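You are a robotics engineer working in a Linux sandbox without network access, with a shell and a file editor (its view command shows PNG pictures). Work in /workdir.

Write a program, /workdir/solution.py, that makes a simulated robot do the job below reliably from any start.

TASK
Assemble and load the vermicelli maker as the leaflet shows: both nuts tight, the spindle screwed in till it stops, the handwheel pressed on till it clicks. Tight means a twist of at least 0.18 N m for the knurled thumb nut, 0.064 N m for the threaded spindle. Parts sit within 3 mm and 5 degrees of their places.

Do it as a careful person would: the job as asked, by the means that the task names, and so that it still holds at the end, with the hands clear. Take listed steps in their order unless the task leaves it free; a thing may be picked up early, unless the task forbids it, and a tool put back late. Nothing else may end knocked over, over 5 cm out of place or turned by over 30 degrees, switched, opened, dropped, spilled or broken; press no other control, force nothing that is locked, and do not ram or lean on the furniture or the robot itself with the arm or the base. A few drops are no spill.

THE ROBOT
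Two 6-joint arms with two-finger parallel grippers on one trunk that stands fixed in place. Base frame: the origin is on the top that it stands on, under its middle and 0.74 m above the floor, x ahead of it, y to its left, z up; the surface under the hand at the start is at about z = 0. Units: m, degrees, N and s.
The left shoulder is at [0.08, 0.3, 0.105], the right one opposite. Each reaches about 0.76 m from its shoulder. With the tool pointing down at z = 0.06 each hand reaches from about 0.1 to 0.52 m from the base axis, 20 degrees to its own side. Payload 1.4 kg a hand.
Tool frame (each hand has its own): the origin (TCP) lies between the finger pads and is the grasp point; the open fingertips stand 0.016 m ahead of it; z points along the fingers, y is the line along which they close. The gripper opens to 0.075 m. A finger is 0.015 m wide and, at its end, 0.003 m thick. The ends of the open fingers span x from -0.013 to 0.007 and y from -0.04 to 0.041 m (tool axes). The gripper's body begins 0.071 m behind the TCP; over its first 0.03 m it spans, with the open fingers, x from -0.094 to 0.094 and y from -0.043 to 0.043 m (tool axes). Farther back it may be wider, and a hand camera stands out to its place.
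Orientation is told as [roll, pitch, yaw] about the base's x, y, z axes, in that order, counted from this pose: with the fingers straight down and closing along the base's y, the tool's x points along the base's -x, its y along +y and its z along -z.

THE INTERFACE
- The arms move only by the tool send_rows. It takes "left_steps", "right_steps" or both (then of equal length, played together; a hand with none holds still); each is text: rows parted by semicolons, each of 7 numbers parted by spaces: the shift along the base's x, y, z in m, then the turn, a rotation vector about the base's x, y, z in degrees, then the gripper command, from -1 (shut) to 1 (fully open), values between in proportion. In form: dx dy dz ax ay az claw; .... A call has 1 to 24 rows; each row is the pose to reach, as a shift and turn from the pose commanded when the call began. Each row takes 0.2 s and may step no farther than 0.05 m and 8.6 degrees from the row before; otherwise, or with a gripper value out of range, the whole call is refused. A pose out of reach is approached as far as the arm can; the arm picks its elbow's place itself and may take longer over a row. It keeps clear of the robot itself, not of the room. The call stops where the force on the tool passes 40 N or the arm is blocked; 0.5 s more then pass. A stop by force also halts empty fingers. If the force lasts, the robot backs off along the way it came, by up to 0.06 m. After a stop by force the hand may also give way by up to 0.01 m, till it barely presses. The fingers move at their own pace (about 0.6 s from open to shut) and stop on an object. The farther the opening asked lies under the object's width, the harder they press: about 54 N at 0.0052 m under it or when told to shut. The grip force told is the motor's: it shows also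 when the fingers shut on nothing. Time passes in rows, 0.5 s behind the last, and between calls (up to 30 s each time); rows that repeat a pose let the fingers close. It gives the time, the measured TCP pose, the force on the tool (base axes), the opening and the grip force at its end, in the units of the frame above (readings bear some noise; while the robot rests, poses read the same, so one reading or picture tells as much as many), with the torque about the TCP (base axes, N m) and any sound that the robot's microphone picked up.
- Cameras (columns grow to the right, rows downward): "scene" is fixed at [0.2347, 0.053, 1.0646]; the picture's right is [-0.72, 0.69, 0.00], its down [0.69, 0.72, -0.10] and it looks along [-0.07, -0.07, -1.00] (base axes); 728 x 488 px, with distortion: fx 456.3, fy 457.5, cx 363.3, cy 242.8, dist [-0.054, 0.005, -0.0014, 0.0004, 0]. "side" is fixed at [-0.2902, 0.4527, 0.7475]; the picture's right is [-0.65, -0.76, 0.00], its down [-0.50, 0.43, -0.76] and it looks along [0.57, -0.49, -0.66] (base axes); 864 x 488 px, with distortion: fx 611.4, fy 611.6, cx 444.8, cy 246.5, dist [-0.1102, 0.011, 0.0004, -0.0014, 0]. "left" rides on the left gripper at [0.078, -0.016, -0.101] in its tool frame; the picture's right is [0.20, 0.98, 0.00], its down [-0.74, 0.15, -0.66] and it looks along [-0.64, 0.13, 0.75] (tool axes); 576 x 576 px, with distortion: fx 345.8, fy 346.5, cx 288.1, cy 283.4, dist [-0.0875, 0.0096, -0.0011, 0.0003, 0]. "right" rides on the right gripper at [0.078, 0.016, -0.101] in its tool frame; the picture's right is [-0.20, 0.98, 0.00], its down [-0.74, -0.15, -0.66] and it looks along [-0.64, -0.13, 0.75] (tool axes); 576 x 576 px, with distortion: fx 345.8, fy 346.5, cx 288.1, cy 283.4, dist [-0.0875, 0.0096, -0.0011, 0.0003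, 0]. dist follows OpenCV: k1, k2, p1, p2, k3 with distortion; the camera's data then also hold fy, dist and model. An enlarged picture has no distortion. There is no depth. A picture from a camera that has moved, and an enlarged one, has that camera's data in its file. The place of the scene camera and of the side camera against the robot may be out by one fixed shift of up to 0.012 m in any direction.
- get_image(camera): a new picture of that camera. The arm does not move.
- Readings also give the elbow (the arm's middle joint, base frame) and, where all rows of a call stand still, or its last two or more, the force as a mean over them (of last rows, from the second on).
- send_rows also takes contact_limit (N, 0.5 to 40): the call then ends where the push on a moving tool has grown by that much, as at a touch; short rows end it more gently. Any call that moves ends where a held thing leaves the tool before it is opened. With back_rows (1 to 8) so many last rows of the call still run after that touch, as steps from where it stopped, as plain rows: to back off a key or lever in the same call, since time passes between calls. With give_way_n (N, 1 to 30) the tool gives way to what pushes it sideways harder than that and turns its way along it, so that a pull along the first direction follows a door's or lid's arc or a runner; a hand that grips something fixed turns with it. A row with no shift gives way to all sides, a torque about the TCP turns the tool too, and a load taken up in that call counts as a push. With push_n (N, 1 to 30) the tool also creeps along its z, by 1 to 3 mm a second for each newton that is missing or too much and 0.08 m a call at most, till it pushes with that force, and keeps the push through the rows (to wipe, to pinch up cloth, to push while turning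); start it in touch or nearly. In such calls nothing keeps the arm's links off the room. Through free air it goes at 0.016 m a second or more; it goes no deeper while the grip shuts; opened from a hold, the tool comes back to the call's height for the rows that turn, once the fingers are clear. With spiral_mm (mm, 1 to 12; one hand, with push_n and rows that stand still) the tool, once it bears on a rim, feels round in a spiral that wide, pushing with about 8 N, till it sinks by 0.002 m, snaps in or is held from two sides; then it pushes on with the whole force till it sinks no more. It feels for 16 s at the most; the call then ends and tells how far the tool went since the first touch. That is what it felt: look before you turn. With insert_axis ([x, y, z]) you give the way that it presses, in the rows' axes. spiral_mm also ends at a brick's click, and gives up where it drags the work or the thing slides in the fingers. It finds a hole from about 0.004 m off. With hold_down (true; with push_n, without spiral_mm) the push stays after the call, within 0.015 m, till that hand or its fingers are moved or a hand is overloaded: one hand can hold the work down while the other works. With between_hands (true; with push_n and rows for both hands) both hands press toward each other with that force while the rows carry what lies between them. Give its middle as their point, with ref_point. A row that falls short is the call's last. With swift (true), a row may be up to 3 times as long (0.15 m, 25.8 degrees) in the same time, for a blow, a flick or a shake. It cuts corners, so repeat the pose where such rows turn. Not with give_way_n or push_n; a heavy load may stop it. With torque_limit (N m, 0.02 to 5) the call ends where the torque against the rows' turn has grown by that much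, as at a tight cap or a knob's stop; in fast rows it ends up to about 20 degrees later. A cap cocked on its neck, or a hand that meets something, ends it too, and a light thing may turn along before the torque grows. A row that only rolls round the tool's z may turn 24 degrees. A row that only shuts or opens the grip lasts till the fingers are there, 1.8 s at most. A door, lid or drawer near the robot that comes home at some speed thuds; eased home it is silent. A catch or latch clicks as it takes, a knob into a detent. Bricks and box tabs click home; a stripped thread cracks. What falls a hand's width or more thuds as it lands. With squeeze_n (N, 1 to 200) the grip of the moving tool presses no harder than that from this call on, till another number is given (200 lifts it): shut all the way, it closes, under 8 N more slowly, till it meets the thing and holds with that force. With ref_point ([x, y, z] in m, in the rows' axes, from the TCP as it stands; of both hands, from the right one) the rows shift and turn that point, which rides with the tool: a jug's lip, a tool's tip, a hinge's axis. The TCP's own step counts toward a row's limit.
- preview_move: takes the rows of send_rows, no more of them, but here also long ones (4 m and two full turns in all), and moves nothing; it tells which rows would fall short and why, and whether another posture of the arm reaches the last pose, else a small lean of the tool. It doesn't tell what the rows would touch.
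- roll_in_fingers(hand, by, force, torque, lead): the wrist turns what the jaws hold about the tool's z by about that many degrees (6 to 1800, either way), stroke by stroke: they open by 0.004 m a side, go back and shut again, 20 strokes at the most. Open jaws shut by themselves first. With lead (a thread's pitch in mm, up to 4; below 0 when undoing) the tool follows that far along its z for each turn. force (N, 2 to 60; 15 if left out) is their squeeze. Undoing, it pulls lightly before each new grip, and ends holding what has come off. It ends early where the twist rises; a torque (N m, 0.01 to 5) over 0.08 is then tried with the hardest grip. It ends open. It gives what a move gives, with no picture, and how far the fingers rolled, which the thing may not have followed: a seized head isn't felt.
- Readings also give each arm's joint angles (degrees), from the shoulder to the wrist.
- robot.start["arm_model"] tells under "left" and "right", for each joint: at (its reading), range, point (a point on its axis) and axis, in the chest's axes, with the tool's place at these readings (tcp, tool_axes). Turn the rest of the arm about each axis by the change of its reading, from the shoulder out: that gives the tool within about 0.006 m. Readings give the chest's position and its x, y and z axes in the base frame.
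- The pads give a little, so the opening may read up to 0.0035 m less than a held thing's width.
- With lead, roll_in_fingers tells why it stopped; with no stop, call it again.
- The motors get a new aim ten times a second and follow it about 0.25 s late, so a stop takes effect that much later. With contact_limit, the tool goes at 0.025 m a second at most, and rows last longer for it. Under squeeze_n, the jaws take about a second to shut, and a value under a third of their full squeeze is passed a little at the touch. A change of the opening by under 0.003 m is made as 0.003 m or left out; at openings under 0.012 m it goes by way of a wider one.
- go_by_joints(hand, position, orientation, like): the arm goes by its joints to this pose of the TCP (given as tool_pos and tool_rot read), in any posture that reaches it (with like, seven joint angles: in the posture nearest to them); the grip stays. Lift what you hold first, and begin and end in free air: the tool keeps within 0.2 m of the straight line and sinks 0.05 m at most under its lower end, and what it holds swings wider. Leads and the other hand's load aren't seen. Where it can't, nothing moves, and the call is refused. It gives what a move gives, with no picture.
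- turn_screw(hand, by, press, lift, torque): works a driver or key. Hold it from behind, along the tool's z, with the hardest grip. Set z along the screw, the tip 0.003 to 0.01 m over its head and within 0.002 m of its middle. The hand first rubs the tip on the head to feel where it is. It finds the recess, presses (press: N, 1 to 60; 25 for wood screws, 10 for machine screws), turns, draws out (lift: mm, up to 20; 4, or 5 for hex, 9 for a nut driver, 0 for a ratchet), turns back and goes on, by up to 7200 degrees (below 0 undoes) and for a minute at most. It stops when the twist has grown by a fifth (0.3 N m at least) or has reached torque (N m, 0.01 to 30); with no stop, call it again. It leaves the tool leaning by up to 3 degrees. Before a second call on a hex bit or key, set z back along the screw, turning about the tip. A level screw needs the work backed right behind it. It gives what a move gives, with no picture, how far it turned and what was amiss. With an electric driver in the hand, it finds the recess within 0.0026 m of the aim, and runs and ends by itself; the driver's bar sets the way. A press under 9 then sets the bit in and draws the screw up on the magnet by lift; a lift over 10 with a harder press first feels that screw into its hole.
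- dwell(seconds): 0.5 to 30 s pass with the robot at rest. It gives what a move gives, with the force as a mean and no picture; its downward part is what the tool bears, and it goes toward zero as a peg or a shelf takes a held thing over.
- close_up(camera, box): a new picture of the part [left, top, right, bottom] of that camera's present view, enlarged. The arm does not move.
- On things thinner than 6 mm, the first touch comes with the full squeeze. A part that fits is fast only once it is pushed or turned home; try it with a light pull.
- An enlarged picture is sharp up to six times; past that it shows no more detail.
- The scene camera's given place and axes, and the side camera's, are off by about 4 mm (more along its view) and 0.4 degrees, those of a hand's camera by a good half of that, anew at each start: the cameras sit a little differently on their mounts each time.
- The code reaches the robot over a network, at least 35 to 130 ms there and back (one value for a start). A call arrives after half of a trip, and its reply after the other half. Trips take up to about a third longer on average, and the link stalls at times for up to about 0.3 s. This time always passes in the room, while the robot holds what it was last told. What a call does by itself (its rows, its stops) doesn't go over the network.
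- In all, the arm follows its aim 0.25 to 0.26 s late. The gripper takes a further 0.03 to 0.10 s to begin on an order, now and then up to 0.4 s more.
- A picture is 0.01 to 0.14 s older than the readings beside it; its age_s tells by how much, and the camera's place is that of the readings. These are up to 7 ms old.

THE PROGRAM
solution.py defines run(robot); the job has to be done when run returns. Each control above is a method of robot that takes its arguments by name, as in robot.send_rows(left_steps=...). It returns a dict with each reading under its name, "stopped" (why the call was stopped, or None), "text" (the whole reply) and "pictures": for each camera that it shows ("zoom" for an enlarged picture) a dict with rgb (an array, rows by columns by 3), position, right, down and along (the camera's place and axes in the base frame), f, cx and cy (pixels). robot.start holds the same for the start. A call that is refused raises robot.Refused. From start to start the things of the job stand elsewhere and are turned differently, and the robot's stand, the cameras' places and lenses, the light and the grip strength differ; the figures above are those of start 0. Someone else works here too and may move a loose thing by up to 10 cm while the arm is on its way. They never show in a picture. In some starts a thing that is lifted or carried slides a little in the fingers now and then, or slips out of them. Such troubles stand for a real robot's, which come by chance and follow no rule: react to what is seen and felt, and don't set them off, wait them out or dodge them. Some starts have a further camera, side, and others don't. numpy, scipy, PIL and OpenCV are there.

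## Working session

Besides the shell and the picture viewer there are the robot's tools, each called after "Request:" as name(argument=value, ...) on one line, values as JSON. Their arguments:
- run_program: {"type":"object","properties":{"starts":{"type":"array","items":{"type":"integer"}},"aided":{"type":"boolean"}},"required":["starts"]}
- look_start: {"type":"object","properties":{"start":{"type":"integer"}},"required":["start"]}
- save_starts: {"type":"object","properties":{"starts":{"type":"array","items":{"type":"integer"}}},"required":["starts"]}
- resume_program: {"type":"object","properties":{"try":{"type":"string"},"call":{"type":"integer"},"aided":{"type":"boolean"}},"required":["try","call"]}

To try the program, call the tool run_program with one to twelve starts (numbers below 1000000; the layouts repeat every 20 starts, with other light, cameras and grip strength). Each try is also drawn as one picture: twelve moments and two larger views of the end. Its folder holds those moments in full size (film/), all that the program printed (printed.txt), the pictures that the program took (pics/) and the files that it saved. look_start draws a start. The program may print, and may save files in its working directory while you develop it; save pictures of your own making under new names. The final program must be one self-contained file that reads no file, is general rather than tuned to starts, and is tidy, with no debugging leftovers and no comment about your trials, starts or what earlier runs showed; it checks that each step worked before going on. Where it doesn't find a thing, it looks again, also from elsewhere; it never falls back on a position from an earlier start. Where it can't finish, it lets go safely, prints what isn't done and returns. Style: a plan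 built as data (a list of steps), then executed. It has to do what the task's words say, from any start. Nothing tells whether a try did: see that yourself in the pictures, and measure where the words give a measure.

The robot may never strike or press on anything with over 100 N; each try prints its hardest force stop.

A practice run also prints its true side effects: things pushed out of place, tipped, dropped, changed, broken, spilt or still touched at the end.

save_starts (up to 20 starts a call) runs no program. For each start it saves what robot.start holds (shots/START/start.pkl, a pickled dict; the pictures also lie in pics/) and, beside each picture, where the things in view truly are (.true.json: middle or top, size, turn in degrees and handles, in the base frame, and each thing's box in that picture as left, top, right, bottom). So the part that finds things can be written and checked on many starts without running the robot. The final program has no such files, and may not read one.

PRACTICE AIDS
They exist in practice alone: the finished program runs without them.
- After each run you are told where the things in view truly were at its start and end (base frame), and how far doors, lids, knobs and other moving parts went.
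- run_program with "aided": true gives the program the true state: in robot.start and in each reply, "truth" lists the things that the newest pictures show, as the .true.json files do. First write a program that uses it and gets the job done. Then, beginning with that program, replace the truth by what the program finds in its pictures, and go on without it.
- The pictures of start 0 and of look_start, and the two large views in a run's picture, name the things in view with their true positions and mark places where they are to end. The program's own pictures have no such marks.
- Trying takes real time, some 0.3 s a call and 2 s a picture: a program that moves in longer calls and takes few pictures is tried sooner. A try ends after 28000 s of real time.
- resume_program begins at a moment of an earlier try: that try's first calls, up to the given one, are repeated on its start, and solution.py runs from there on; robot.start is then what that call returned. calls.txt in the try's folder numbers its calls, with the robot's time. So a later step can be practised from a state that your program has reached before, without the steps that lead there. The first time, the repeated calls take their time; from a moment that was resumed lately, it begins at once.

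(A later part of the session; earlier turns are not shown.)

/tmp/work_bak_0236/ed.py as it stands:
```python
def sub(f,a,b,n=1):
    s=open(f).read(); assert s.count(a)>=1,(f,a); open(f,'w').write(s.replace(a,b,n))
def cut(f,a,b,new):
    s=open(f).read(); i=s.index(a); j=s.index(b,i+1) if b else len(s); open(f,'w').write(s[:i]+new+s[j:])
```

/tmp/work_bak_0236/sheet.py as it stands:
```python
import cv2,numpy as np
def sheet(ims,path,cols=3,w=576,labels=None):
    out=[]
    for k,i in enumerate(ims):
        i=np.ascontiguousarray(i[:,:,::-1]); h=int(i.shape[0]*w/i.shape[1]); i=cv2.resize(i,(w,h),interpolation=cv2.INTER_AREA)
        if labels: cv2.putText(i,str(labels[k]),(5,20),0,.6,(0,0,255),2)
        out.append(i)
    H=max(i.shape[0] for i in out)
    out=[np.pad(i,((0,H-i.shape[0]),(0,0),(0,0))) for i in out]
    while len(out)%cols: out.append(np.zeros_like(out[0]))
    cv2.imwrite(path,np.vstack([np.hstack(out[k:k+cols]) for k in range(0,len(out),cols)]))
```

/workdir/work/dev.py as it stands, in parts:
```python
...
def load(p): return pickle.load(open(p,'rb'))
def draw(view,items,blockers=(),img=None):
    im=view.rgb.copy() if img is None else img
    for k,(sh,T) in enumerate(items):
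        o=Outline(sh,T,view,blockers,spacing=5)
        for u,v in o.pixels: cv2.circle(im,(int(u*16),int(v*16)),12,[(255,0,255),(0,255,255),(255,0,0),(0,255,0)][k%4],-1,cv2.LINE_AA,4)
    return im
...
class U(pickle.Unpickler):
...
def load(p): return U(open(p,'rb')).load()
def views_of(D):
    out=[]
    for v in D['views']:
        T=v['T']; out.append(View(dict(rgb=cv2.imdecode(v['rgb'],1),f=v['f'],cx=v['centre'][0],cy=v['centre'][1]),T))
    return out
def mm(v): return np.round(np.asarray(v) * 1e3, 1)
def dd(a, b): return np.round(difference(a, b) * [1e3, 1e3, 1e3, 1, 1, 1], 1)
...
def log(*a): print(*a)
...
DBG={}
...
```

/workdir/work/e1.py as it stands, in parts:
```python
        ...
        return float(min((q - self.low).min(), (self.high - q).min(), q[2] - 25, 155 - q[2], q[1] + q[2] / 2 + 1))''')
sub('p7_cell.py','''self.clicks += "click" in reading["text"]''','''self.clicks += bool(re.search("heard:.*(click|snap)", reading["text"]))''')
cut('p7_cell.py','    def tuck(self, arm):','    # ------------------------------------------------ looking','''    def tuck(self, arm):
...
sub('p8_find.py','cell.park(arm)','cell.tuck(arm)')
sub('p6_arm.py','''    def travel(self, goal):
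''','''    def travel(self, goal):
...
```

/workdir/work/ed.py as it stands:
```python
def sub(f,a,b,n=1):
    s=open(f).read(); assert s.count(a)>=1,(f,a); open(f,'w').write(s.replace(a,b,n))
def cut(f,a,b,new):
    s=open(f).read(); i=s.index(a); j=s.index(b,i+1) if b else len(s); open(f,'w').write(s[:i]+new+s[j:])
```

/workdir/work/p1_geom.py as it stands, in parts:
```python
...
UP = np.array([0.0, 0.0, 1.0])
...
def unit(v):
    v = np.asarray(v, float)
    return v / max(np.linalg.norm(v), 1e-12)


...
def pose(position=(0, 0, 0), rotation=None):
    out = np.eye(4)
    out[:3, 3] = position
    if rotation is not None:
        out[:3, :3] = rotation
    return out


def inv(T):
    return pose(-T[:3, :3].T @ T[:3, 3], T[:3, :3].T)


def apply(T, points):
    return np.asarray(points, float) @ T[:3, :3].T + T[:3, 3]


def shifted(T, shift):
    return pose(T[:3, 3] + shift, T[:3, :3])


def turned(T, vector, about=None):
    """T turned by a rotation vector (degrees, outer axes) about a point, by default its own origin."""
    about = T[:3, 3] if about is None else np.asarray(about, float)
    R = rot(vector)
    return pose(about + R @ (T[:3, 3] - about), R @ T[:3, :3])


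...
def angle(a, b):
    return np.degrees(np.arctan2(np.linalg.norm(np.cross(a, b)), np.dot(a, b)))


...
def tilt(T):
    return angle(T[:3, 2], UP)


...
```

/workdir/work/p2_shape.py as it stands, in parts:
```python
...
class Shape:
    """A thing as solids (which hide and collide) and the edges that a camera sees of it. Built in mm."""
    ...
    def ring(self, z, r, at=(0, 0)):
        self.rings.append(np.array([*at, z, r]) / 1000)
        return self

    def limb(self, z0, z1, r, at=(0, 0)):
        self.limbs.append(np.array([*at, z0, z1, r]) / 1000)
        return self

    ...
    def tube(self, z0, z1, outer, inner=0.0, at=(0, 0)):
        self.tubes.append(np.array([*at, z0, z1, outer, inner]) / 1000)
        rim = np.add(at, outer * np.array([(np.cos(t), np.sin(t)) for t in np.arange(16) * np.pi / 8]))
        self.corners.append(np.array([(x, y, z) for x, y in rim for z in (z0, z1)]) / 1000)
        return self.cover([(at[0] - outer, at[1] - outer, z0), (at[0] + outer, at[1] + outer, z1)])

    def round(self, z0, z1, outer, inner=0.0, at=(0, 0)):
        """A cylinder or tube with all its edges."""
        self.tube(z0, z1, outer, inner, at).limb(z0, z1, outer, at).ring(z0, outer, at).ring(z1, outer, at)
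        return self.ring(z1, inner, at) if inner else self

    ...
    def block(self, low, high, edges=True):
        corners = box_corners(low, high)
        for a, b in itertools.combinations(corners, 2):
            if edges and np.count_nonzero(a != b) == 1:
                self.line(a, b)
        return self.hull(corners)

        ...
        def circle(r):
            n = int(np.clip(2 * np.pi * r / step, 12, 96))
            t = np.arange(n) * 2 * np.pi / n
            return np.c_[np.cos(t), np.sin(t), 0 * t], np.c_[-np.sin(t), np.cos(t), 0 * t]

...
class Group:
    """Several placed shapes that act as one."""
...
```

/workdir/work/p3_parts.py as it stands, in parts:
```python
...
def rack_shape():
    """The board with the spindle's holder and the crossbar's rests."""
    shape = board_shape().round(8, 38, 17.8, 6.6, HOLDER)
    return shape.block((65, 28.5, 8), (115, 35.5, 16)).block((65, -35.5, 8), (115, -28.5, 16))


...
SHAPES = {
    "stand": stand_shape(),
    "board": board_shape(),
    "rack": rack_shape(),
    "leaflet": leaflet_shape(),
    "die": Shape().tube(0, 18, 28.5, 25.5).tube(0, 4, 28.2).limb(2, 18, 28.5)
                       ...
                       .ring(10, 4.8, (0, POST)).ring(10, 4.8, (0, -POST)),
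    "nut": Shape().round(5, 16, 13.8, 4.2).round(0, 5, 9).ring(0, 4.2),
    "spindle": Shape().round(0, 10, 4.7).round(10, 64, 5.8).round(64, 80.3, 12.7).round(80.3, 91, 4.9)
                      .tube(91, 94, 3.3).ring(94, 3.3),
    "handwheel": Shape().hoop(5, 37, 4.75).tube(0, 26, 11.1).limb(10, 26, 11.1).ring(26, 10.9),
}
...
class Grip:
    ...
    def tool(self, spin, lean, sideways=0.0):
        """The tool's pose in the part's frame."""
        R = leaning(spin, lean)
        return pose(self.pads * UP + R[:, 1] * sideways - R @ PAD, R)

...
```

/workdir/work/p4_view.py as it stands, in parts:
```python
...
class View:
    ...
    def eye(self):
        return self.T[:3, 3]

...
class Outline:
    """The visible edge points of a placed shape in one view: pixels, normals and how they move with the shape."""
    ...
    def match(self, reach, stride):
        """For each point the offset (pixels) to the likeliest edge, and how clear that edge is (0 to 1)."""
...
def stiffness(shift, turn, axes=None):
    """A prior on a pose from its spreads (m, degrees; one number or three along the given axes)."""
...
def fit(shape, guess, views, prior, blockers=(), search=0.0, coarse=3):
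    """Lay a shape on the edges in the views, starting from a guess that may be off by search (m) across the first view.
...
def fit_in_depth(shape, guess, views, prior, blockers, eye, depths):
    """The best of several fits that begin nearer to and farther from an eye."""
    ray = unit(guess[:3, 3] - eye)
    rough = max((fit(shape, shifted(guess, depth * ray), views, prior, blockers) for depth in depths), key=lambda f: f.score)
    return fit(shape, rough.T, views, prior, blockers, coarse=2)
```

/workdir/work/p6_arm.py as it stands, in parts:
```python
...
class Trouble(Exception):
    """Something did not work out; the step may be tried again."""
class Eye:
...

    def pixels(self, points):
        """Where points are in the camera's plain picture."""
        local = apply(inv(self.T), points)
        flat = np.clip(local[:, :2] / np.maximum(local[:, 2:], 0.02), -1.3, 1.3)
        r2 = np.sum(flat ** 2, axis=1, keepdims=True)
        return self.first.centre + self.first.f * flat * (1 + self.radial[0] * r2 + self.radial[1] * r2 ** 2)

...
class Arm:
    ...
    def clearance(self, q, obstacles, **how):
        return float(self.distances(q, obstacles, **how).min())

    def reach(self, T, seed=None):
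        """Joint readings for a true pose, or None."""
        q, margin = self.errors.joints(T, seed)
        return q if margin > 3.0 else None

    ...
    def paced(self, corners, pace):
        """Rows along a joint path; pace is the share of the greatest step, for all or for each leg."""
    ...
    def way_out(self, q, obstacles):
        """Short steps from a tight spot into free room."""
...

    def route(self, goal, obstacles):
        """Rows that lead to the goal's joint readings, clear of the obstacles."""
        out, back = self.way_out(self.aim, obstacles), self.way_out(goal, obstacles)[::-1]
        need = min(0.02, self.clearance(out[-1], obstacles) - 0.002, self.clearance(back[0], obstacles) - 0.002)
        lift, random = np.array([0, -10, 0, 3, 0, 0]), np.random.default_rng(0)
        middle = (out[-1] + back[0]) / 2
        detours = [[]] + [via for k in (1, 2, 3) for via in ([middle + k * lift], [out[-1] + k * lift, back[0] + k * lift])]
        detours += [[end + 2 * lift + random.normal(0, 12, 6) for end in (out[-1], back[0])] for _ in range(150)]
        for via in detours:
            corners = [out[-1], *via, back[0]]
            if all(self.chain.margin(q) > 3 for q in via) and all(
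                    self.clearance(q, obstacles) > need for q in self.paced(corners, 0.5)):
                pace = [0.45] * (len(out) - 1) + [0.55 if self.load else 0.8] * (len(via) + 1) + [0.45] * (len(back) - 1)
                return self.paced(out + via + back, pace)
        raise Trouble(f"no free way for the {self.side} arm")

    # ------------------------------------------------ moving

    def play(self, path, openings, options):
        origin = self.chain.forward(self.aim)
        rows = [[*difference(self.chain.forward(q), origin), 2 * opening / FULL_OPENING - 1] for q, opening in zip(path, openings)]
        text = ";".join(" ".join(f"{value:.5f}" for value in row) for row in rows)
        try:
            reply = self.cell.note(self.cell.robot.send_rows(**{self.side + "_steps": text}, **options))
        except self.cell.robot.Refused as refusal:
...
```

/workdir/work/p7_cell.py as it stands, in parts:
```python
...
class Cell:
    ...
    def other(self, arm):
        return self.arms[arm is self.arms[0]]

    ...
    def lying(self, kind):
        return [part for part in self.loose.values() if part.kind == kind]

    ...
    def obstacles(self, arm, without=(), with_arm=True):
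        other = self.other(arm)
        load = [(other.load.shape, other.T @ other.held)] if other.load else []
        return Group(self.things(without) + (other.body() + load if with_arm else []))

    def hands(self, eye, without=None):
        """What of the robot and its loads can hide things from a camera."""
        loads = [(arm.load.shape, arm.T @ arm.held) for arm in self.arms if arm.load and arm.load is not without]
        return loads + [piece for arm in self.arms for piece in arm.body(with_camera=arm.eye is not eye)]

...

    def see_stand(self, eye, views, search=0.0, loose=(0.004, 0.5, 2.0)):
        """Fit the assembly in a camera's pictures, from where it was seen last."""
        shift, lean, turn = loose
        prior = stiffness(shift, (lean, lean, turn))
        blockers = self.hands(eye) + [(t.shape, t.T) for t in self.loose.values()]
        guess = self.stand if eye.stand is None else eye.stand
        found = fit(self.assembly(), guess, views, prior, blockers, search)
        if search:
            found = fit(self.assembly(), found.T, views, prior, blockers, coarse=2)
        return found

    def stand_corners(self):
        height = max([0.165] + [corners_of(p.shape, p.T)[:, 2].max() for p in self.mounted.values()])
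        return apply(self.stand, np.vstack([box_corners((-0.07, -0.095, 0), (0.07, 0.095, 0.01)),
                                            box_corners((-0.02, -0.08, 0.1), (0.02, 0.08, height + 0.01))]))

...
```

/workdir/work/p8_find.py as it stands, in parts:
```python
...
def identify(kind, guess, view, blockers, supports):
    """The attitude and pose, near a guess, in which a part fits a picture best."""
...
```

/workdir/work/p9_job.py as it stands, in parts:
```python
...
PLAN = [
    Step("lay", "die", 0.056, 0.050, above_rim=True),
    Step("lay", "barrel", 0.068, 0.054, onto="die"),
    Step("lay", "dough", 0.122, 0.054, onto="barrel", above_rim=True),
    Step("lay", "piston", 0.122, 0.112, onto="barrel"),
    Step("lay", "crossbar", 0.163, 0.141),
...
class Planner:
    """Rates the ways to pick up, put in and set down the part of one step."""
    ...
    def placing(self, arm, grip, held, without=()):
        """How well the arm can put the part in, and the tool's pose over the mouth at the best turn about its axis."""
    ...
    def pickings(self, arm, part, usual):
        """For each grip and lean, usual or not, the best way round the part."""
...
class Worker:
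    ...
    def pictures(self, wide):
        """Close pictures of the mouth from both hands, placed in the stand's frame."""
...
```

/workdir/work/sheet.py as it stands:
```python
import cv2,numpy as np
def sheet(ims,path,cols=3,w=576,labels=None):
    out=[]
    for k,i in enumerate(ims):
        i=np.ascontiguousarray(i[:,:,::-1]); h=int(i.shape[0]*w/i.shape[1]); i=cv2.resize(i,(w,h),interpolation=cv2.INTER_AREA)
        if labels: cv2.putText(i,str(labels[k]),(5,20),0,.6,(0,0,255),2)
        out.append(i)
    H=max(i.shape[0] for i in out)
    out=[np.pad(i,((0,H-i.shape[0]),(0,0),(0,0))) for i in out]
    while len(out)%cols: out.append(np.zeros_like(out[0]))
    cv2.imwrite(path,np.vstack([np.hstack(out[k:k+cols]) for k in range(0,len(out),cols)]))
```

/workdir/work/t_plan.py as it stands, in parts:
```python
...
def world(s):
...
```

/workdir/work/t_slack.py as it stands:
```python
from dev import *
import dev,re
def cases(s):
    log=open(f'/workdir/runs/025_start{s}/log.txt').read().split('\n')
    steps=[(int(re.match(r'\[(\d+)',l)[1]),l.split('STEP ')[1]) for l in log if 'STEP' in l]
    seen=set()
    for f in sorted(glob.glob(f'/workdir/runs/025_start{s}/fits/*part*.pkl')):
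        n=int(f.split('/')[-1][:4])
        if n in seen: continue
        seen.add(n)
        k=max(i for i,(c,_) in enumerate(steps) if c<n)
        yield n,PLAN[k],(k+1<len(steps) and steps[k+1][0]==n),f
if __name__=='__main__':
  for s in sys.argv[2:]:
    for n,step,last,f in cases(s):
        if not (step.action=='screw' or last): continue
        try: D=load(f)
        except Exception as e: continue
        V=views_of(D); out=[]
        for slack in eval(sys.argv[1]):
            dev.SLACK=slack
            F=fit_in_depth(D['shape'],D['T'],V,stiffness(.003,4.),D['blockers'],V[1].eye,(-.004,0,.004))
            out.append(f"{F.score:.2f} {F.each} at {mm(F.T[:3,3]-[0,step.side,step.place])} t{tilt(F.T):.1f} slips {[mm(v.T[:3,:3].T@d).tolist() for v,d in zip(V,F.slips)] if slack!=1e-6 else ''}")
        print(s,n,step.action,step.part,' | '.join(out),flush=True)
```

```bash
cd /workdir/work; python3 - <<'E'
from ed import *
sub('p3_parts.py','"nut": Shape().round(5, 16, 13.8, 4.2).round(0, 5, 9).ring(0, 4.2),','"nut": Shape().tube(5, 16, 14, 4.2).limb(5, 16, 14.3).ring(5, 14).ring(16, 14).ring(16, 4.2)\n                  .round(0, 5, 9).ring(0, 4.2),')
from t_slack import *
ims=[];nm=[]
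for kind,k in (('spindle',1),('piston',1),('piston',-1),('handwheel',1),('dough',1),('crossbar',1)):
    c=[f for n,step,last,f in cases(76) if step.kind==kind][k]
    D=load(c);V=views_of(D);F=fit(D['shape'],D['T'],V,stiffness(.003,4.),D['blockers'])
    for v,d,e in zip(V,F.slips,F.each):
        o=Outline(D['shape'],shifted(F.T,d),v,D['blockers']); off,cl=o.match(4,1.); im=v.rgb.copy()
        for (u,w),a,b in zip(o.pixels,off,cl): cv2.circle(im,(int(u*16),int(w*16)),20,(0,0,255) if b*np.exp(-.5*(a/1.3)**2)>.4 else (255,0,255),-1,cv2.LINE_AA,4)
        ims.append(im); nm.append(f'{kind} {e}')
sheet(ims,'a.png',4,500,nm)
E
```

```text
(no output)
```

View /workdir/work/a.png

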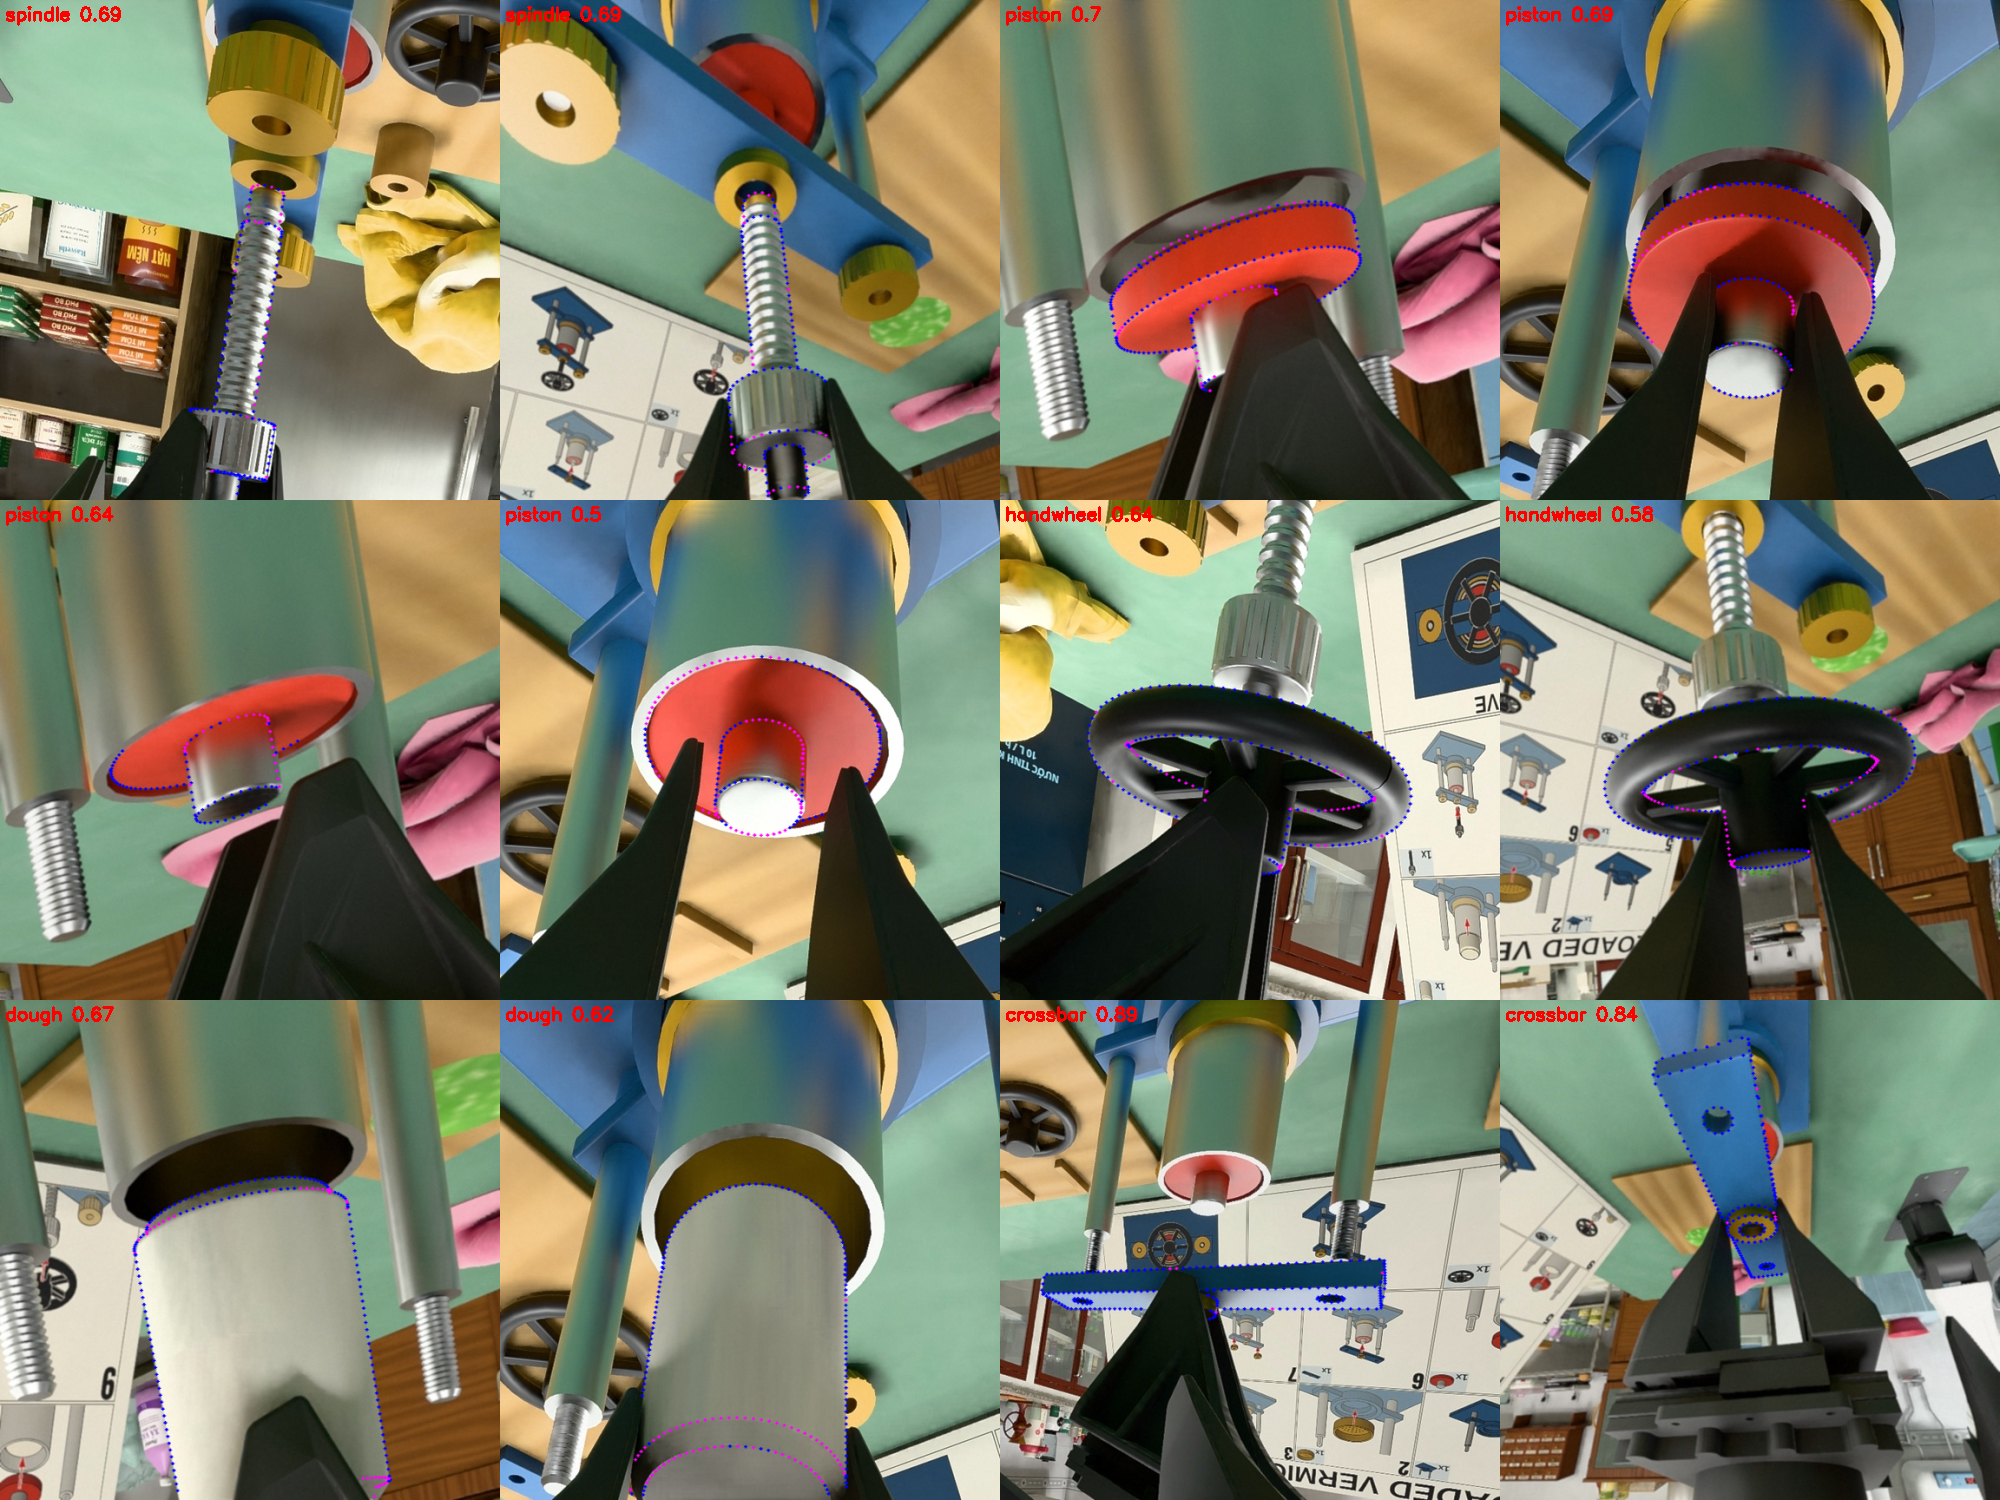

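```bash
cd /workdir/work; cat > t_dough.py <<'E'
from t_slack import *
for s in sys.argv[1:]:
  for n,step,last,f in cases(s):
    if step.kind!='dough': continue
    D=load(f);V=views_of(D);out=[]; pr=stiffness(.003,4.); sh=D['shape']; T=D['T']; B=D['blockers']
    for name,F in (('depths',fit_in_depth(sh,T,V,pr,B,V[1].eye,(-.008,-.004,0,.004,.008))),('search',fit(sh,fit(sh,T,V,pr,B,.006).T,V,pr,B,coarse=2)),('c4',fit(sh,T,V,pr,B,coarse=4))):
        out.append(f"{name} {F.score:.2f} {F.each} {mm(F.T[:3,3]-[0,0,step.mouth])} t{tilt(F.T):.1f} lat {[round(float(1e3*np.linalg.norm(np.cross(d,unit(F.T[:3,3]-v.eye)))),1) for v,d in zip(V,F.slips)]}")
    print(s,n,' | '.join(out),flush=True)
E
timeout 550 python3 t_dough.py 61 62
```

```text
61 185 depths 0.54 [0.49, 0.59] [ 6.7  3.7 16. ] t6.5 lat [0.2, 0.2] | search 0.70 [0.77, 0.64] [ 6.4  7.4 14.9] t4.4 lat [0.1, 0.1] | c4 0.59 [0.46, 0.69] [ 6.8  3.3 16.1] t7.0 lat [0.3, 0.3]
61 190 depths 0.49 [0.35, 0.61] [-4.  -2.3  6.6] t1.7 lat [0.3, 0.3] | search 0.34 [0.37, 0.31] [-4.3  0.1  6.2] t0.9 lat [0.0, 0.0] | c4 0.53 [0.48, 0.57] [-3.7  1.3  5.2] t2.3 lat [0.2, 0.3]
61 195 depths 0.56 [0.44, 0.67] [-1.   1.2  9.9] t0.2 lat [0.3, 0.3] | search 0.60 [0.78, 0.45] [-1.1  5.6  8.4] t4.5 lat [0.2, 0.2] | c4 0.57 [0.46, 0.66] [-1.   1.5  9.7] t0.5 lat [0.2, 0.2]
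61 198 depths 0.44 [0.28, 0.59] [-2.6 -0.4 -2.3] t1.6 lat [0.0, 0.0] | search 0.39 [0.17, 0.59] [-0.9 -0.6 -6.3] t1.6 lat [0.1, 0.1] | c4 0.39 [0.18, 0.59] [-1.  -0.8 -6.4] t1.8 lat [0.1, 0.1]
61 201 depths 0.42 [0.43, 0.42] [-6.7  0.1  5.7] t5.4 lat [0.1, 0.1] | search 0.42 [0.43, 0.42] [-6.7  0.1  5.7] t5.4 lat [0.1, 0.1] | c4 0.41 [0.4, 0.42] [-6.6 -0.1  5.7] t5.3 lat [0.0, 0.0]
61 206 depths 0.40 [0.47, 0.33] [-1.1  3.1  5.1] t1.0 lat [0.1, 0.1] | search 0.43 [0.51, 0.37] [0.5 5.7 4.3] t2.3 lat [0.2, 0.2] | c4 0.37 [0.33, 0.41] [2.8 5.1 4.3] t4.0 lat [0.3, 0.4]
61 210 depths 0.52 [0.43, 0.59] [-2.3 -0.3  9.3] t0.8 lat [0.3, 0.3] | search 0.47 [0.57, 0.39] [-1.8  4.1  7.1] t2.3 lat [0.1, 0.1] | c4 0.57 [0.47, 0.64] [-1.9  1.3  8.7] t1.1 lat [0.3, 0.3]
61 214 depths 0.49 [0.37, 0.59] [-3.4  0.7 -2.2] t2.9 lat [0.2, 0.2] | search 0.40 [0.18, 0.59] [-0.4  0.3 -7.1] t1.7 lat [0.1, 0.1] | c4 0.39 [0.16, 0.59] [ 0.4  0.7 -7.1] t1.5 lat [0.1, 0.1]
61 217 depths 0.40 [0.13, 0.63] [ -0.4   1.6 -20.8] t0.2 lat [0.2, 0.1] | search 0.46 [0.48, 0.44] [ -1.9   7.5 -14.7] t6.3 lat [0.1, 0.1] | c4 0.42 [0.2, 0.62] [  0.7   2.7 -15.5] t2.2 lat [0.1, 0.1]
61 222 depths 0.55 [0.59, 0.51] [ -0.4   7.3 -18.3] t8.6 lat [0.1, 0.1] | search 0.55 [0.6, 0.51] [ -0.5   7.3 -18.4] t8.6 lat [0.1, 0.1] | c4 0.55 [0.59, 0.52] [ -0.7   7.1 -18.6] t8.3 lat [0.1, 0.1]
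61 227 depths 0.40 [0.48, 0.35] [  1.3   3.7 -67.3] t5.5 lat [0.1, 0.1] | search 0.51 [0.77, 0.35] [ -0.3   2.1 -67.4] t2.5 lat [0.2, 0.2] | c4 0.41 [0.47, 0.37] [  0.1   4.1 -66.9] t4.2 lat [0.1, 0.0]
62 238 depths 0.72 [0.75, 0.69] [ 7.6  5.6 18.5] t4.5 lat [0.0, 0.0] | search 0.72 [0.75, 0.69] [ 7.6  5.6 18.5] t4.5 lat [0.0, 0.0] | c4 0.72 [0.76, 0.69] [ 7.6  5.6 18.5] t4.5 lat [0.0, 0.0]
62 243 depths 0.64 [0.67, 0.62] [-1.1 -0.1  4.4] t0.1 lat [0.1, 0.1] | search 0.64 [0.67, 0.62] [-1.1 -0.1  4.4] t0.1 lat [0.1, 0.1] | c4 0.65 [0.69, 0.62] [-1.1 -0.1  4.4] t0.1 lat [0.1, 0.1]
62 248 depths 0.65 [0.7, 0.6] [0.4 1.3 5.2] t0.3 lat [0.1, 0.1] | search 0.65 [0.7, 0.6] [0.4 1.3 5.2] t0.3 lat [0.1, 0.1] | c4 0.65 [0.7, 0.6] [0.4 1.3 5.2] t0.3 lat [0.1, 0.1]
62 251 depths 0.58 [0.62, 0.55] [-1.6  3.3 -8.5] t0.9 lat [0.0, 0.0] | search 0.58 [0.62, 0.55] [-1.6  3.3 -8.5] t0.9 lat [0.0, 0.0] | c4 0.58 [0.62, 0.55] [-1.7  3.2 -8.5] t0.9 lat [0.0, 0.0]
62 254 depths 0.58 [0.56, 0.6] [ -0.9   1.4 -30.5] t0.1 lat [0.0, 0.0] | search 0.58 [0.56, 0.6] [ -0.9   1.4 -30.5] t0.1 lat [0.0, 0.0] | c4 0.58 [0.56, 0.6] [ -0.9   1.4 -30.5] t0.1 lat [0.0, 0.0]
62 259 depths 0.57 [0.56, 0.58] [  1.2   2.3 -38.3] t4.2 lat [0.0, 0.0] | search 0.57 [0.56, 0.58] [  1.2   2.3 -38.3] t4.2 lat [0.0, 0.0] | c4 0.57 [0.56, 0.58] [  1.2   2.3 -38.3] t4.2 lat [0.0, 0.0]
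62 264 depths 0.40 [0.34, 0.44] [ -2.3   5.2 -64.7] t4.5 lat [0.1, 0.1] | search 0.53 [0.81, 0.38] [  3.9   3.5 -67.9] t5.7 lat [0.0, 0.0] | c4 0.85 [0.97, 0.8] [  1.7   1.3 -68. ] t0.1 lat [0.0, 0.0]
62 305 depths 0.87 [0.97, 0.82] [  2.3   1.1 -67.8] t0.7 lat [0.1, 0.1] | search 0.87 [0.97, 0.82] [  2.3   1.1 -67.8] t0.7 lat [0.1, 0.1] | c4 0.88 [0.98, 0.83] [  2.3   1.1 -67.9] t0.6 lat [0.1, 0.1]
```

```bash
cd /workdir/work; cat > t_d2.py <<'E'
from t_slack import *
import copy
items=[]
for s in (61,62,63,64,65,67,69,70,76):
    c=[f for n,step,last,f in cases(s) if step.kind=='dough']
    for f in (c[:3] if s==61 else c[:2]):
        D=load(f)
        if isinstance(D['shape'],Squashed):
            V=views_of(D); F=max((fit(D['shape'],D['T'],V,stiffness(.003,4.),D['blockers'],se,c) for se,c in((0,3),(.006,3),(0,4))),key=lambda f:f.score); items.append((s,D,V,F.T))
for da,kb,kc in [(0,0,0),(.02,0,0),(-.02,0,0),(0,.15,0),(0,.3,0),(0,0,.15),(0,0,.3),(0,.15,.15),(0,.3,.3),(.02,.3,.3),(0,.5,.5)]:
    R=[]
    for s,D,V,T in items:
        sh=copy.copy(D['shape']); w,U=np.linalg.eigh(sh.squash); a=w[0]; d=U[:,0]; p=unit(np.cross(d,UP)); z=np.cross(d,p)
        sh.squash=(a+da)*np.outer(d,d)+(1+kb*(1-a))*np.outer(p,p)+(1+kc*(1-a))*np.outer(z,z); sh.back=np.linalg.inv(sh.squash)
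        F=fit(sh,T,V,stiffness(.003,4.),D['blockers'])
        R.append([*F.each,*(1e3*d@unit(F.T[:3,3]-v.eye) for v,d in zip(V,F.slips)),a])
    R=np.array(R)
    print(da,kb,kc,np.round(R[3:].mean(0),3),np.round(R[:3].mean(0),3),flush=True)
E
timeout 550 python3 t_d2.py
```

```text
0 0 0 [ 0.689  0.659  0.941 -0.909  0.862] [0.493 0.64  3.104 2.826 0.869]
0.02 0 0 [0.685 0.704 1.511 1.326 0.862] [0.673 0.65  1.709 3.264 0.869]
-0.02 0 0 [ 0.679  0.574  0.529 -2.575  0.862] [0.493 0.53  2.851 1.629 0.869]
0 0.15 0 [ 0.647  0.621  4.747 -0.788  0.862] [0.593 0.523 3.816 2.861 0.869]
0 0.3 0 [ 0.526  0.598  3.967 -1.069  0.862] [0.537 0.477 4.852 1.466 0.869]
0 0 0.15 [0.691 0.624 1.033 0.304 0.862] [0.45  0.623 1.73  4.51  0.869]
0 0 0.3 [ 0.678  0.631  1.102 -0.374  0.862] [0.413 0.547 2.031 2.771 0.869]
0 0.15 0.15 [0.668 0.596 5.103 0.193 0.862] [0.48  0.527 2.834 1.579 0.869]
0 0.3 0.3 [0.544 0.562 4.498 0.615 0.862] [0.447 0.457 4.056 3.463 0.869]
0.02 0.3 0.3 [0.542 0.624 5.554 2.709 0.862] [0.54  0.41  2.337 3.229 0.869]
0 0.5 0.5 [ 0.462  0.624  1.828 -1.928  0.862] [0.4   0.367 3.914 2.455 0.869]
```

```bash
cd /workdir/work; grep -h " see " ../runs/025_start*/log.txt | awk '{print $4, $5}' | sort | awk '{a[$1]=a[$1]" "$2} END{for(k in a) print k, a[k]}'; echo; grep -h " load " ../runs/025_start*/log.txt | awk '{print $4, $5}' | sort -u | awk '{a[$1]=a[$1]" "$2} END{for(k in a) print k, a[k]}'; awk '/STEP lay left nut/,/STEP screw left nut/' ../runs/025_start70/log.txt | grep -v "review\|near\|wide" | cut -c1-130 | head -24; awk '/STEP lay right nut/,/STEP screw right nut/' ../runs/025_start69/log.txt | grep -v "review\|near\|wide" | cut -c1-130 | head -24
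```

```text
crossbar  0.87 0.87 0.88 0.88 0.89 0.89 0.89 0.89 0.89 0.89 0.89 0.89 0.9 0.9 0.9 0.9 0.91 0.91 0.91 0.91 0.91 0.91 0.91 0.92 0.92 0.92 0.92 0.93 0.93 0.94 0.94 0.94 0.94 0.95
spindle  0.67 0.68 0.69 0.69 0.7 0.71 0.71 0.71 0.72 0.72 0.72 0.72 0.72 0.73
barrel  0.07 0.17 0.8 0.84 0.86 0.86 0.86 0.86 0.86 0.87 0.87 0.87 0.88 0.88 0.89 0.9 0.9 0.9 0.9 0.9 0.92 0.93 0.93 0.95 0.95
nut  0.42 0.44 0.56 0.63 0.65 0.67 0.68 0.68 0.69 0.69 0.69 0.7 0.71 0.71 0.72 0.72 0.73 0.73 0.74 0.75 0.75 0.76 0.77 0.77 0.77 0.78 0.78 0.78 0.78 0.78 0.79 0.79 0.79 0.79 0.79 0.79 0.8 0.8 0.8 0.81 0.82
dough  0.21 0.25 0.26 0.61 0.63 0.69 0.71 0.72 0.72 0.72 0.73 0.73 0.73 0.74 0.74 0.74 0.75 0.76 0.76 0.76 0.77 0.77 0.8
die  0.03 0.79 0.8 0.81 0.81 0.82 0.83 0.84 0.85 0.86 0.86 0.86 0.86 0.87 0.88 0.89 0.89 0.9 0.9 0.9 0.9 0.9 0.91 0.91
piston  0.04 0.59 0.59 0.59 0.6 0.6 0.62 0.64 0.65 0.68 0.68 0.69 0.71 0.72 0.72 0.73 0.74 0.75
handwheel  0.61 0.62 0.62 0.62 0.62 0.63 0.63 0.63 0.63 0.66 0.67 0.67 0.68 0.71

crossbar  0.68 0.84 0.85 0.86 0.87 0.88 0.9
spindle  0.66 0.69 0.7 0.71 0.72 0.74 0.75 0.76
barrel  0.62 0.63 0.78 0.8 0.87 0.89 0.9 0.91 0.92 0.93 0.94 0.95
nut  0.0 0.42 0.77 0.78 0.79 0.8 0.81 0.82 0.83 0.84 0.85 0.86 0.87 0.89 0.9
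dough  0.52 0.58 0.59 0.6 0.61 0.62 0.63 0.64 0.65 0.67 0.68 0.69
die  0.59 0.62 0.72 0.78 0.8 0.82 0.83 0.84 0.85 0.87 0.88 0.89 0.9 0.91 0.92
piston  0.64 0.68 0.69 0.7 0.72 0.73 0.74 0.75 0.76 0.77 0.79
handwheel  0.59 0.6 0.61 0.62 0.63 0.64 0.66 0.67 0.68 0.69
[581 1193s] STEP lay left nut
[582 1193s]   hold right 0.0125 60 7.2 18.4
[582 1193s]   hold right 0.0125 70 12.4 18.4
[582 1193s]   hold right 0.0125 80 12.7 18.0
[582 1193s]   hold right 0.0125 90 12.2 14.6
[582 1193s]   hold right 0.0105 60 7.8 17.4
[582 1193s]   hold right 0.0105 70 11.1 17.8
[582 1193s]   hold right 0.0105 80 11.2 17.3
[582 1193s]   hold right 0.0105 90 10.8 13.4
[586 1206s]   see nut 0.42 272 [14.5 -0.1  6.2 -0.3 -1.2  0.4] z 14.0 tilt 45.8
[586 1206s]   worth 12.4 18.0
[588 1209s]   see nut 0.44 324 [-9.5  1.1  4.9  1.2 -5.1 -1. ] z 18.8 tilt 40.7
[592 1221s]   gap 0.0 39.7 [ 3.6  0.2  3.8 -0.1 -1.3 -0.1]
lay the left nut: the fingers missed it
[594 1224s] TROUBLE the fingers missed it
[608 1232s]   stand 0.77 [-0.8  0.3 -0.3 -0.  -0.  -0.1]
[610 1232s]   hold right 0.0125 60 18.1 18.4
[610 1232s]   hold right 0.0125 70 18.1 18.4
[610 1232s]   hold right 0.0125 80 18.1 18.0
[610 1232s]   hold right 0.0125 90 13.1 14.6
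[610 1232s]   hold right 0.0105 60 18.1 17.4
[610 1232s]   hold right 0.0105 70 18.1 17.8
[610 1232s]   hold right 0.0105 80 18.1 17.3
[610 1232s]   hold right 0.0105 90 11.6 13.4
[324 577s] STEP lay right nut
[327 577s]   hold right 0.0125 15 11.9 17.4
[327 577s]   hold right 0.0125 20 11.5 18.3
[327 577s]   hold right 0.0125 25 7.5 18.3
[331 590s]   see nut 0.79 84 [-2.3 -1.8  1.9  1.  -0.3 -0. ] z 10.2 tilt 0.6
[331 590s]   worth 11.9 14.3
[333 592s]   see nut 0.68 31 [-2.1 -2.5 -0.7  0.4 -1.3  0. ] z 9.4 tilt 1.1
[339 614s]   gap 25.9 53.8 [ 1.3  0.8  2.5 -0.1 -0.6 -0.2]
[341 616s]   load nut 0.0 0 [ 2.7  0.6 -4.2  0.   0.   0. ] gap 25.9
lay the right nut: it did not come along
[341 616s] TROUBLE it did not come along
[342 616s]   load nut 0.0 0 [ 2.7  0.6 -4.2  0.   0.   0. ] gap 25.9
[356 625s]   stand 0.75 [ 0.8  0.8 -0.   0.  -0.3  0.2]
[369 625s]   option nut 0.81 65 [ 406.  -231.9   16.3] 2 -0.7
[369 625s]   hold right 0.0125 15 12.4 17.6
[369 625s]   hold right 0.0125 20 12.4 18.3
[369 625s]   hold right 0.0125 25 12.1 18.3
[369 625s]   hold right 0.0125 30 11.8 18.3
[372 640s]   see nut 0.81 191 [-1.4 -1.2  2.1  1.1 -1.6  0. ] z 10.4 tilt 0.4
[372 640s]   worth 12.4 14.4
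[374 642s]   see nut 0.77 204 [ 0.2 -0.6 -0.9  0.2 -0.1  0. ] z 9.5 tilt 0.2
[378 655s]   gap 27.0 53.8 [ 0.2 -0.6  1.   0.2 -0.2 -0.2]
[380 658s]   load nut 0.81 177 [-0.   0.2  1.3 -0.1  0.3  0. ] gap 27.0
[384 668s]   load nut 0.79 178 [-0.1  0.   0.1 -0.1 -0.   0. ] gap 27.0
```

```bash
cd /workdir/work; python3 - <<'E'
from ed import *
# ---- arm: routes
cut('p6_arm.py','    def route(self, goal, obstacles):','    # ------------------------------------------------ moving','''    def detour(self, start, goal, free):
        """The corners of a free way between two postures, from two random trees that grow toward each other."""
        random, trees = np.random.default_rng(0), ([[start]], [[goal]])

        def grow(tree, aim):
            way = min(tree, key=lambda w: np.abs(w[-1] - aim) @ (3, 3, 2, 1, 1, 0.7))
            rows = list(itertools.takewhile(free, self.paced([way[-1], aim], 0.5)))
            tree += [way + [q] for q in rows[::-5]]
            return way + rows[-1:]

        for k in range(250):
            first = grow(trees[k % 2], random.uniform(np.minimum(start, goal) - 30, np.maximum(start, goal) + 30))
            second = grow(trees[1 - k % 2], first[-1])
            if np.allclose(first[-1], second[-1]):
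                corners, way = (first + second[-2::-1])[::1 - 2 * (k % 2)], [start]
                while len(corners) > 1:
                    far = next((n for n in range(len(corners) - 1, 1, -1) if all(map(free, self.paced([corners[0], corners[n]], 0.5)))), 1)
                    corners, way = corners[far:], way + [corners[far]]
                return way
        return None

    def route(self, goal, obstacles):
        """Rows that lead to the goal's joint readings, clear of the obstacles."""
        out, back = self.way_out(self.aim, obstacles), self.way_out(goal, obstacles)[::-1]
        a, b, lift = out[-1], back[0], np.array([0, -10, 0, 3, 0, 0])
        margin = min(3.0, self.chain.margin(a) - 0.1, self.chain.margin(b) - 0.1)
        plain = [[a, b]] + [[a, *via, b] for k in (1, 2, 3) for via in ([(a + b) / 2 + k * lift], [a + k * lift, b + k * lift])]
        for room in (0.02, 0.012):
            need = min(room, self.clearance(a, obstacles) - 0.002, self.clearance(b, obstacles) - 0.002)

            def free(q):
                return self.chain.margin(q) > margin and self.clearance(q, obstacles) > need

            way = next((way for way in plain if all(map(free, self.paced(way, 0.5)))), None) or self.detour(a, b, free)
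            log('  route', self.side, room, way and len(way), mm(need)) if not way or len(way) > 2 else None #dbg
            if way:
                pace = [0.45] * (len(out) - 1) + [0.55 if self.load else 0.8] * (len(way) - 1) + [0.45] * (len(back) - 1)
                return self.paced(out + way[1:-1] + back, pace)
        raise Trouble(f"no free way for the {self.side} arm")

''')
sub('p6_arm.py','''    def pixels(self, points):
        """Where points are in the camera's plain picture."""
        local = apply(inv(self.T), points)''','''    def pixels(self, points, T=None):
        """Where points are in the camera's plain picture, now or from another pose."""
        local = apply(inv(self.T if T is None else T), points)''')
# ---- cell: registration without the part at work
cut('p7_cell.py','    def see_stand(self','    def stand_corners','''    def see_stand(self, eye, views, search=0.0, loose=(0.004, 0.5, 2.0), without=()):
        """Fit the assembly, without the parts whose places are in doubt, in a camera's pictures."""
        shift, lean, turn = loose
        prior = stiffness(shift, (lean, lean, turn))
        guess, assembly = self.stand if eye.stand is None else eye.stand, self.assembly(without)
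        blockers = self.hands(eye) + [(t.shape, t.T) for t in self.loose.values()] + [(p.shape, guess @ p.T) for p in without]
        found = fit(assembly, guess, views, prior, blockers, search)
        return fit(assembly, found.T, views, prior, blockers, coarse=2) if search else found

''')
E
cat > t_route.py <<'E'
from t_plan import *
dev.log=lambda *a: print('    ',*a) if 'route' in a[0] else None
for s in map(int,sys.argv[1:]):
    cell=world(s)
    for st in PLAN[:2]:
        part=cell.lying(st.kind)[0]; del cell.loose[part.name]; part.T=pose([0,0,st.place]); cell.mounted[st.part]=part
    step=PLAN[2]; P=Planner(cell,step); part=cell.lying('dough')[0]; arm=cell.arms[0]
    holds=[h for u in (True,False) for h in P.pickings(arm,part,u) if h.tool[2,2]<.2 and P.placing(arm,h.grip,inv(h.tool),[part])[0]>.005]
    del cell.loose[part.name]
    for h in holds[:7]:
        arm.load,arm.held,arm.gap=part,inv(h.tool),.036
        arm.q=arm.aim=arm.reach(shifted(h.T@h.tool,.035*UP)); hi=P.placing(arm,h.grip,arm.held)[1]; goal=arm.reach(shifted(hi,.012*UP)); t=time.time()
        try: n=len(arm.route(goal,cell.obstacles(arm)))
        except Trouble as e: n=str(e)
        print(s,round(angle(h.tool[:3,2],-UP)*-np.sign(h.tool[2,0])),np.round(arm.q),np.round(goal),n,f'{time.time()-t:.1f}s',flush=True)
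E
timeout 550 python3 t_route.py 15 1 9 2
```

```text
       route left 0.02 4 20.0
15 -80 [ 33.  38.  69.  55.  90. -56.] [ 78.  28.  97.  70. 170. -74.] 41 0.3s
       route left 0.02 4 20.0
15 -70 [ 27.  48.  50.  72.  73. -60.] [ 78.  17. 105.  52. 160. -97.] 36 0.2s
       route left 0.02 4 20.0
15 -60 [ 23.  42.  62.  62.  63. -61.] [ 77.  15. 100.  59. 150. -97.] 36 0.2s
       route left 0.02 3 20.0
15 -50 [ 20.  38.  72.  53.  53. -62.] [ 75.  14.  94.  65. 140. -98.] 31 0.2s
       route left 0.02 4 20.0
15 70 [ 18.  39.  71.  63.  71. 111.] [ 67. -13. 126.   4. 133.  20.] 48 0.3s
       route left 0.02 3 20.0
15 80 [ 21.  43.  62.  72.  81. 113.] [ 72.  -8. 131. -12. 151.  18.] 39 0.2s
       route left 0.02 4 20.0
15 90 [ 39.  54.  41.  74. 100. -50.] [ 75.  -1. 139. -48. 160.  -0.] 40 0.2s
       route left 0.02 4 20.0
1 -40 [ -0.   9. 123.  -3.  75.   7.] [ 81.  21.  79.  77. 130. -95.] 58 0.3s
       route left 0.02 4 20.0
1 -40 [  0.  12. 120.  -2.  75.   7.] [ 81.  21.  82.  74. 130. -95.] 59 0.3s
       route left 0.02 3 20.0
9 -80 [-31.  -3. 120.  57.  98.  56.] [ 76.  25. 103.  81. 169. -60.] 91 1.0s
       route left 0.02 4 20.0
9 -70 [-24.  -8. 125.  53. 108.  61.] [ 76.  19. 103.  73. 159. -74.] 68 0.5s
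       route left 0.02 4 20.0
9 -60 [-18. -11. 129.  50. 118.  67.] [ 74.  15. 100.  72. 150. -81.] 67 0.6s
       route left 0.02 4 20.0
9 -50 [-10. -12. 132.  48. 129.  73.] [ 72.  13.  97.  74. 140. -86.] 62 0.3s
       route left 0.02 4 20.0
9 60 [  1.  -8. 136.  50. 120. -92.] [ 59. -19. 123.  22. 123.  22.] 46 0.4s
       route left 0.02 4 20.0
9 70 [ -5.  -9. 133.  53. 110. -99.] [ 66. -18. 129.  12. 141.  27.] 51 0.5s
       route left 0.02 4 20.0
9 80 [ -12.   -9.  129.   57.  100. -106.] [ 72. -13. 132.  -1. 159.  28.] 55 0.5s
       route left 0.02 4 20.0
2 -60 [  8.  45.  57.  80. 120.  93.] [  79.   27.   85.   50.  148. -111.] 76 1.3s
       route left 0.02 4 20.0
2 -50 [ 13.  31.  83.  56. 131.  99.] [  78.   34.   67.   71.  139. -101.] 72 0.6s
       route left 0.02 3 20.0
2 70 [ 15.  32.  84.  52. 112. -80.] [ 72.   6. 109.   3. 133.  20.] 34 0.3s
       route left 0.02 3 20.0
2 80 [ 11.  45.  58.  78. 100. -85.] [ 75.   7. 117. -17. 144.  14.] 39 0.3s
       route left 0.02 4 20.0
2 90 [  7.  44.  57.  79.  90. -89.] [ 76.  11. 126. -47. 146.  -0.] 52 0.5s
       route left 0.02 4 20.0
2 80 [-13.  35.  76.  58.  76.  72.] [ 73.   5. 120. -20. 137.  11.] 56 0.7s
       route left 0.02 4 20.0
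2 90 [-7. 48. 50. 82. 90. 77.] [ 76.  11. 126. -47. 146.  -0.] 61 0.6s
```

```bash
cd /workdir/work; cat > t_see.py <<'E'
from dev import *
DBG['verbose']=1
D=load(glob.glob('/workdir/runs/025_start70/fits/0586*seenut.pkl')[0]); v=views_of(D)[0]; B=D['blockers']
d=np.array([14.5,-.1,6.2,-.3,-1.2,.4]); T0=turned(shifted(D['T'],-d[:3]/1e3),-d[3:]); sh=SHAPES['nut']; pr=stiffness((.005,.005,.003),5.)
sup=Group([(s,T) for s,T in B if isinstance(s,Shape) and abs(s.high[0]-.1297)<.001]+[(Shape().block((-900,-900,-100),(1200,900,0),edges=False),np.eye(4))])
out=[]
for name,F in (('plain',fit(sh,T0,[v],pr,B)),('s15',fit(sh,T0,[v],pr,B,.015)),('s8',fit(sh,T0,[v],pr,B,.008)),('id',identify('nut',T0,v,B,sup))):
    F=fit(sh,F.T,[v],pr,B,coarse=2); print(name,round(F.score,2),F.count,dd(F.T,T0),tilt(F.T)); out.append(draw(v,[(sh,F.T)],B))
sheet([draw(v,[(sh,T0)],B)]+out,'a.png',5,400,['prior','plain','s15','s8','id'])
E
python3 t_see.py
```

```text
     id [(49, 0.77, 110), (87, 0.34, -1), (174, 0.28, -15)]
plain 0.17 250 [ 2.5 -0.1 -0.7  2.1 -2.3 -2.1] 44.759346064405264
s15 0.35 276 [14.9 -3.8  6.  -0.3 -1.3  0.3] 45.71243060740391
s8 0.76 261 [-1.3  1.5 -1.5 -0.   1.6 -0. ] 48.57470757454823
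id 0.77 262 [-1.3  1.5 -1.5  1.8  1.6  1.8] 48.580646610648
```

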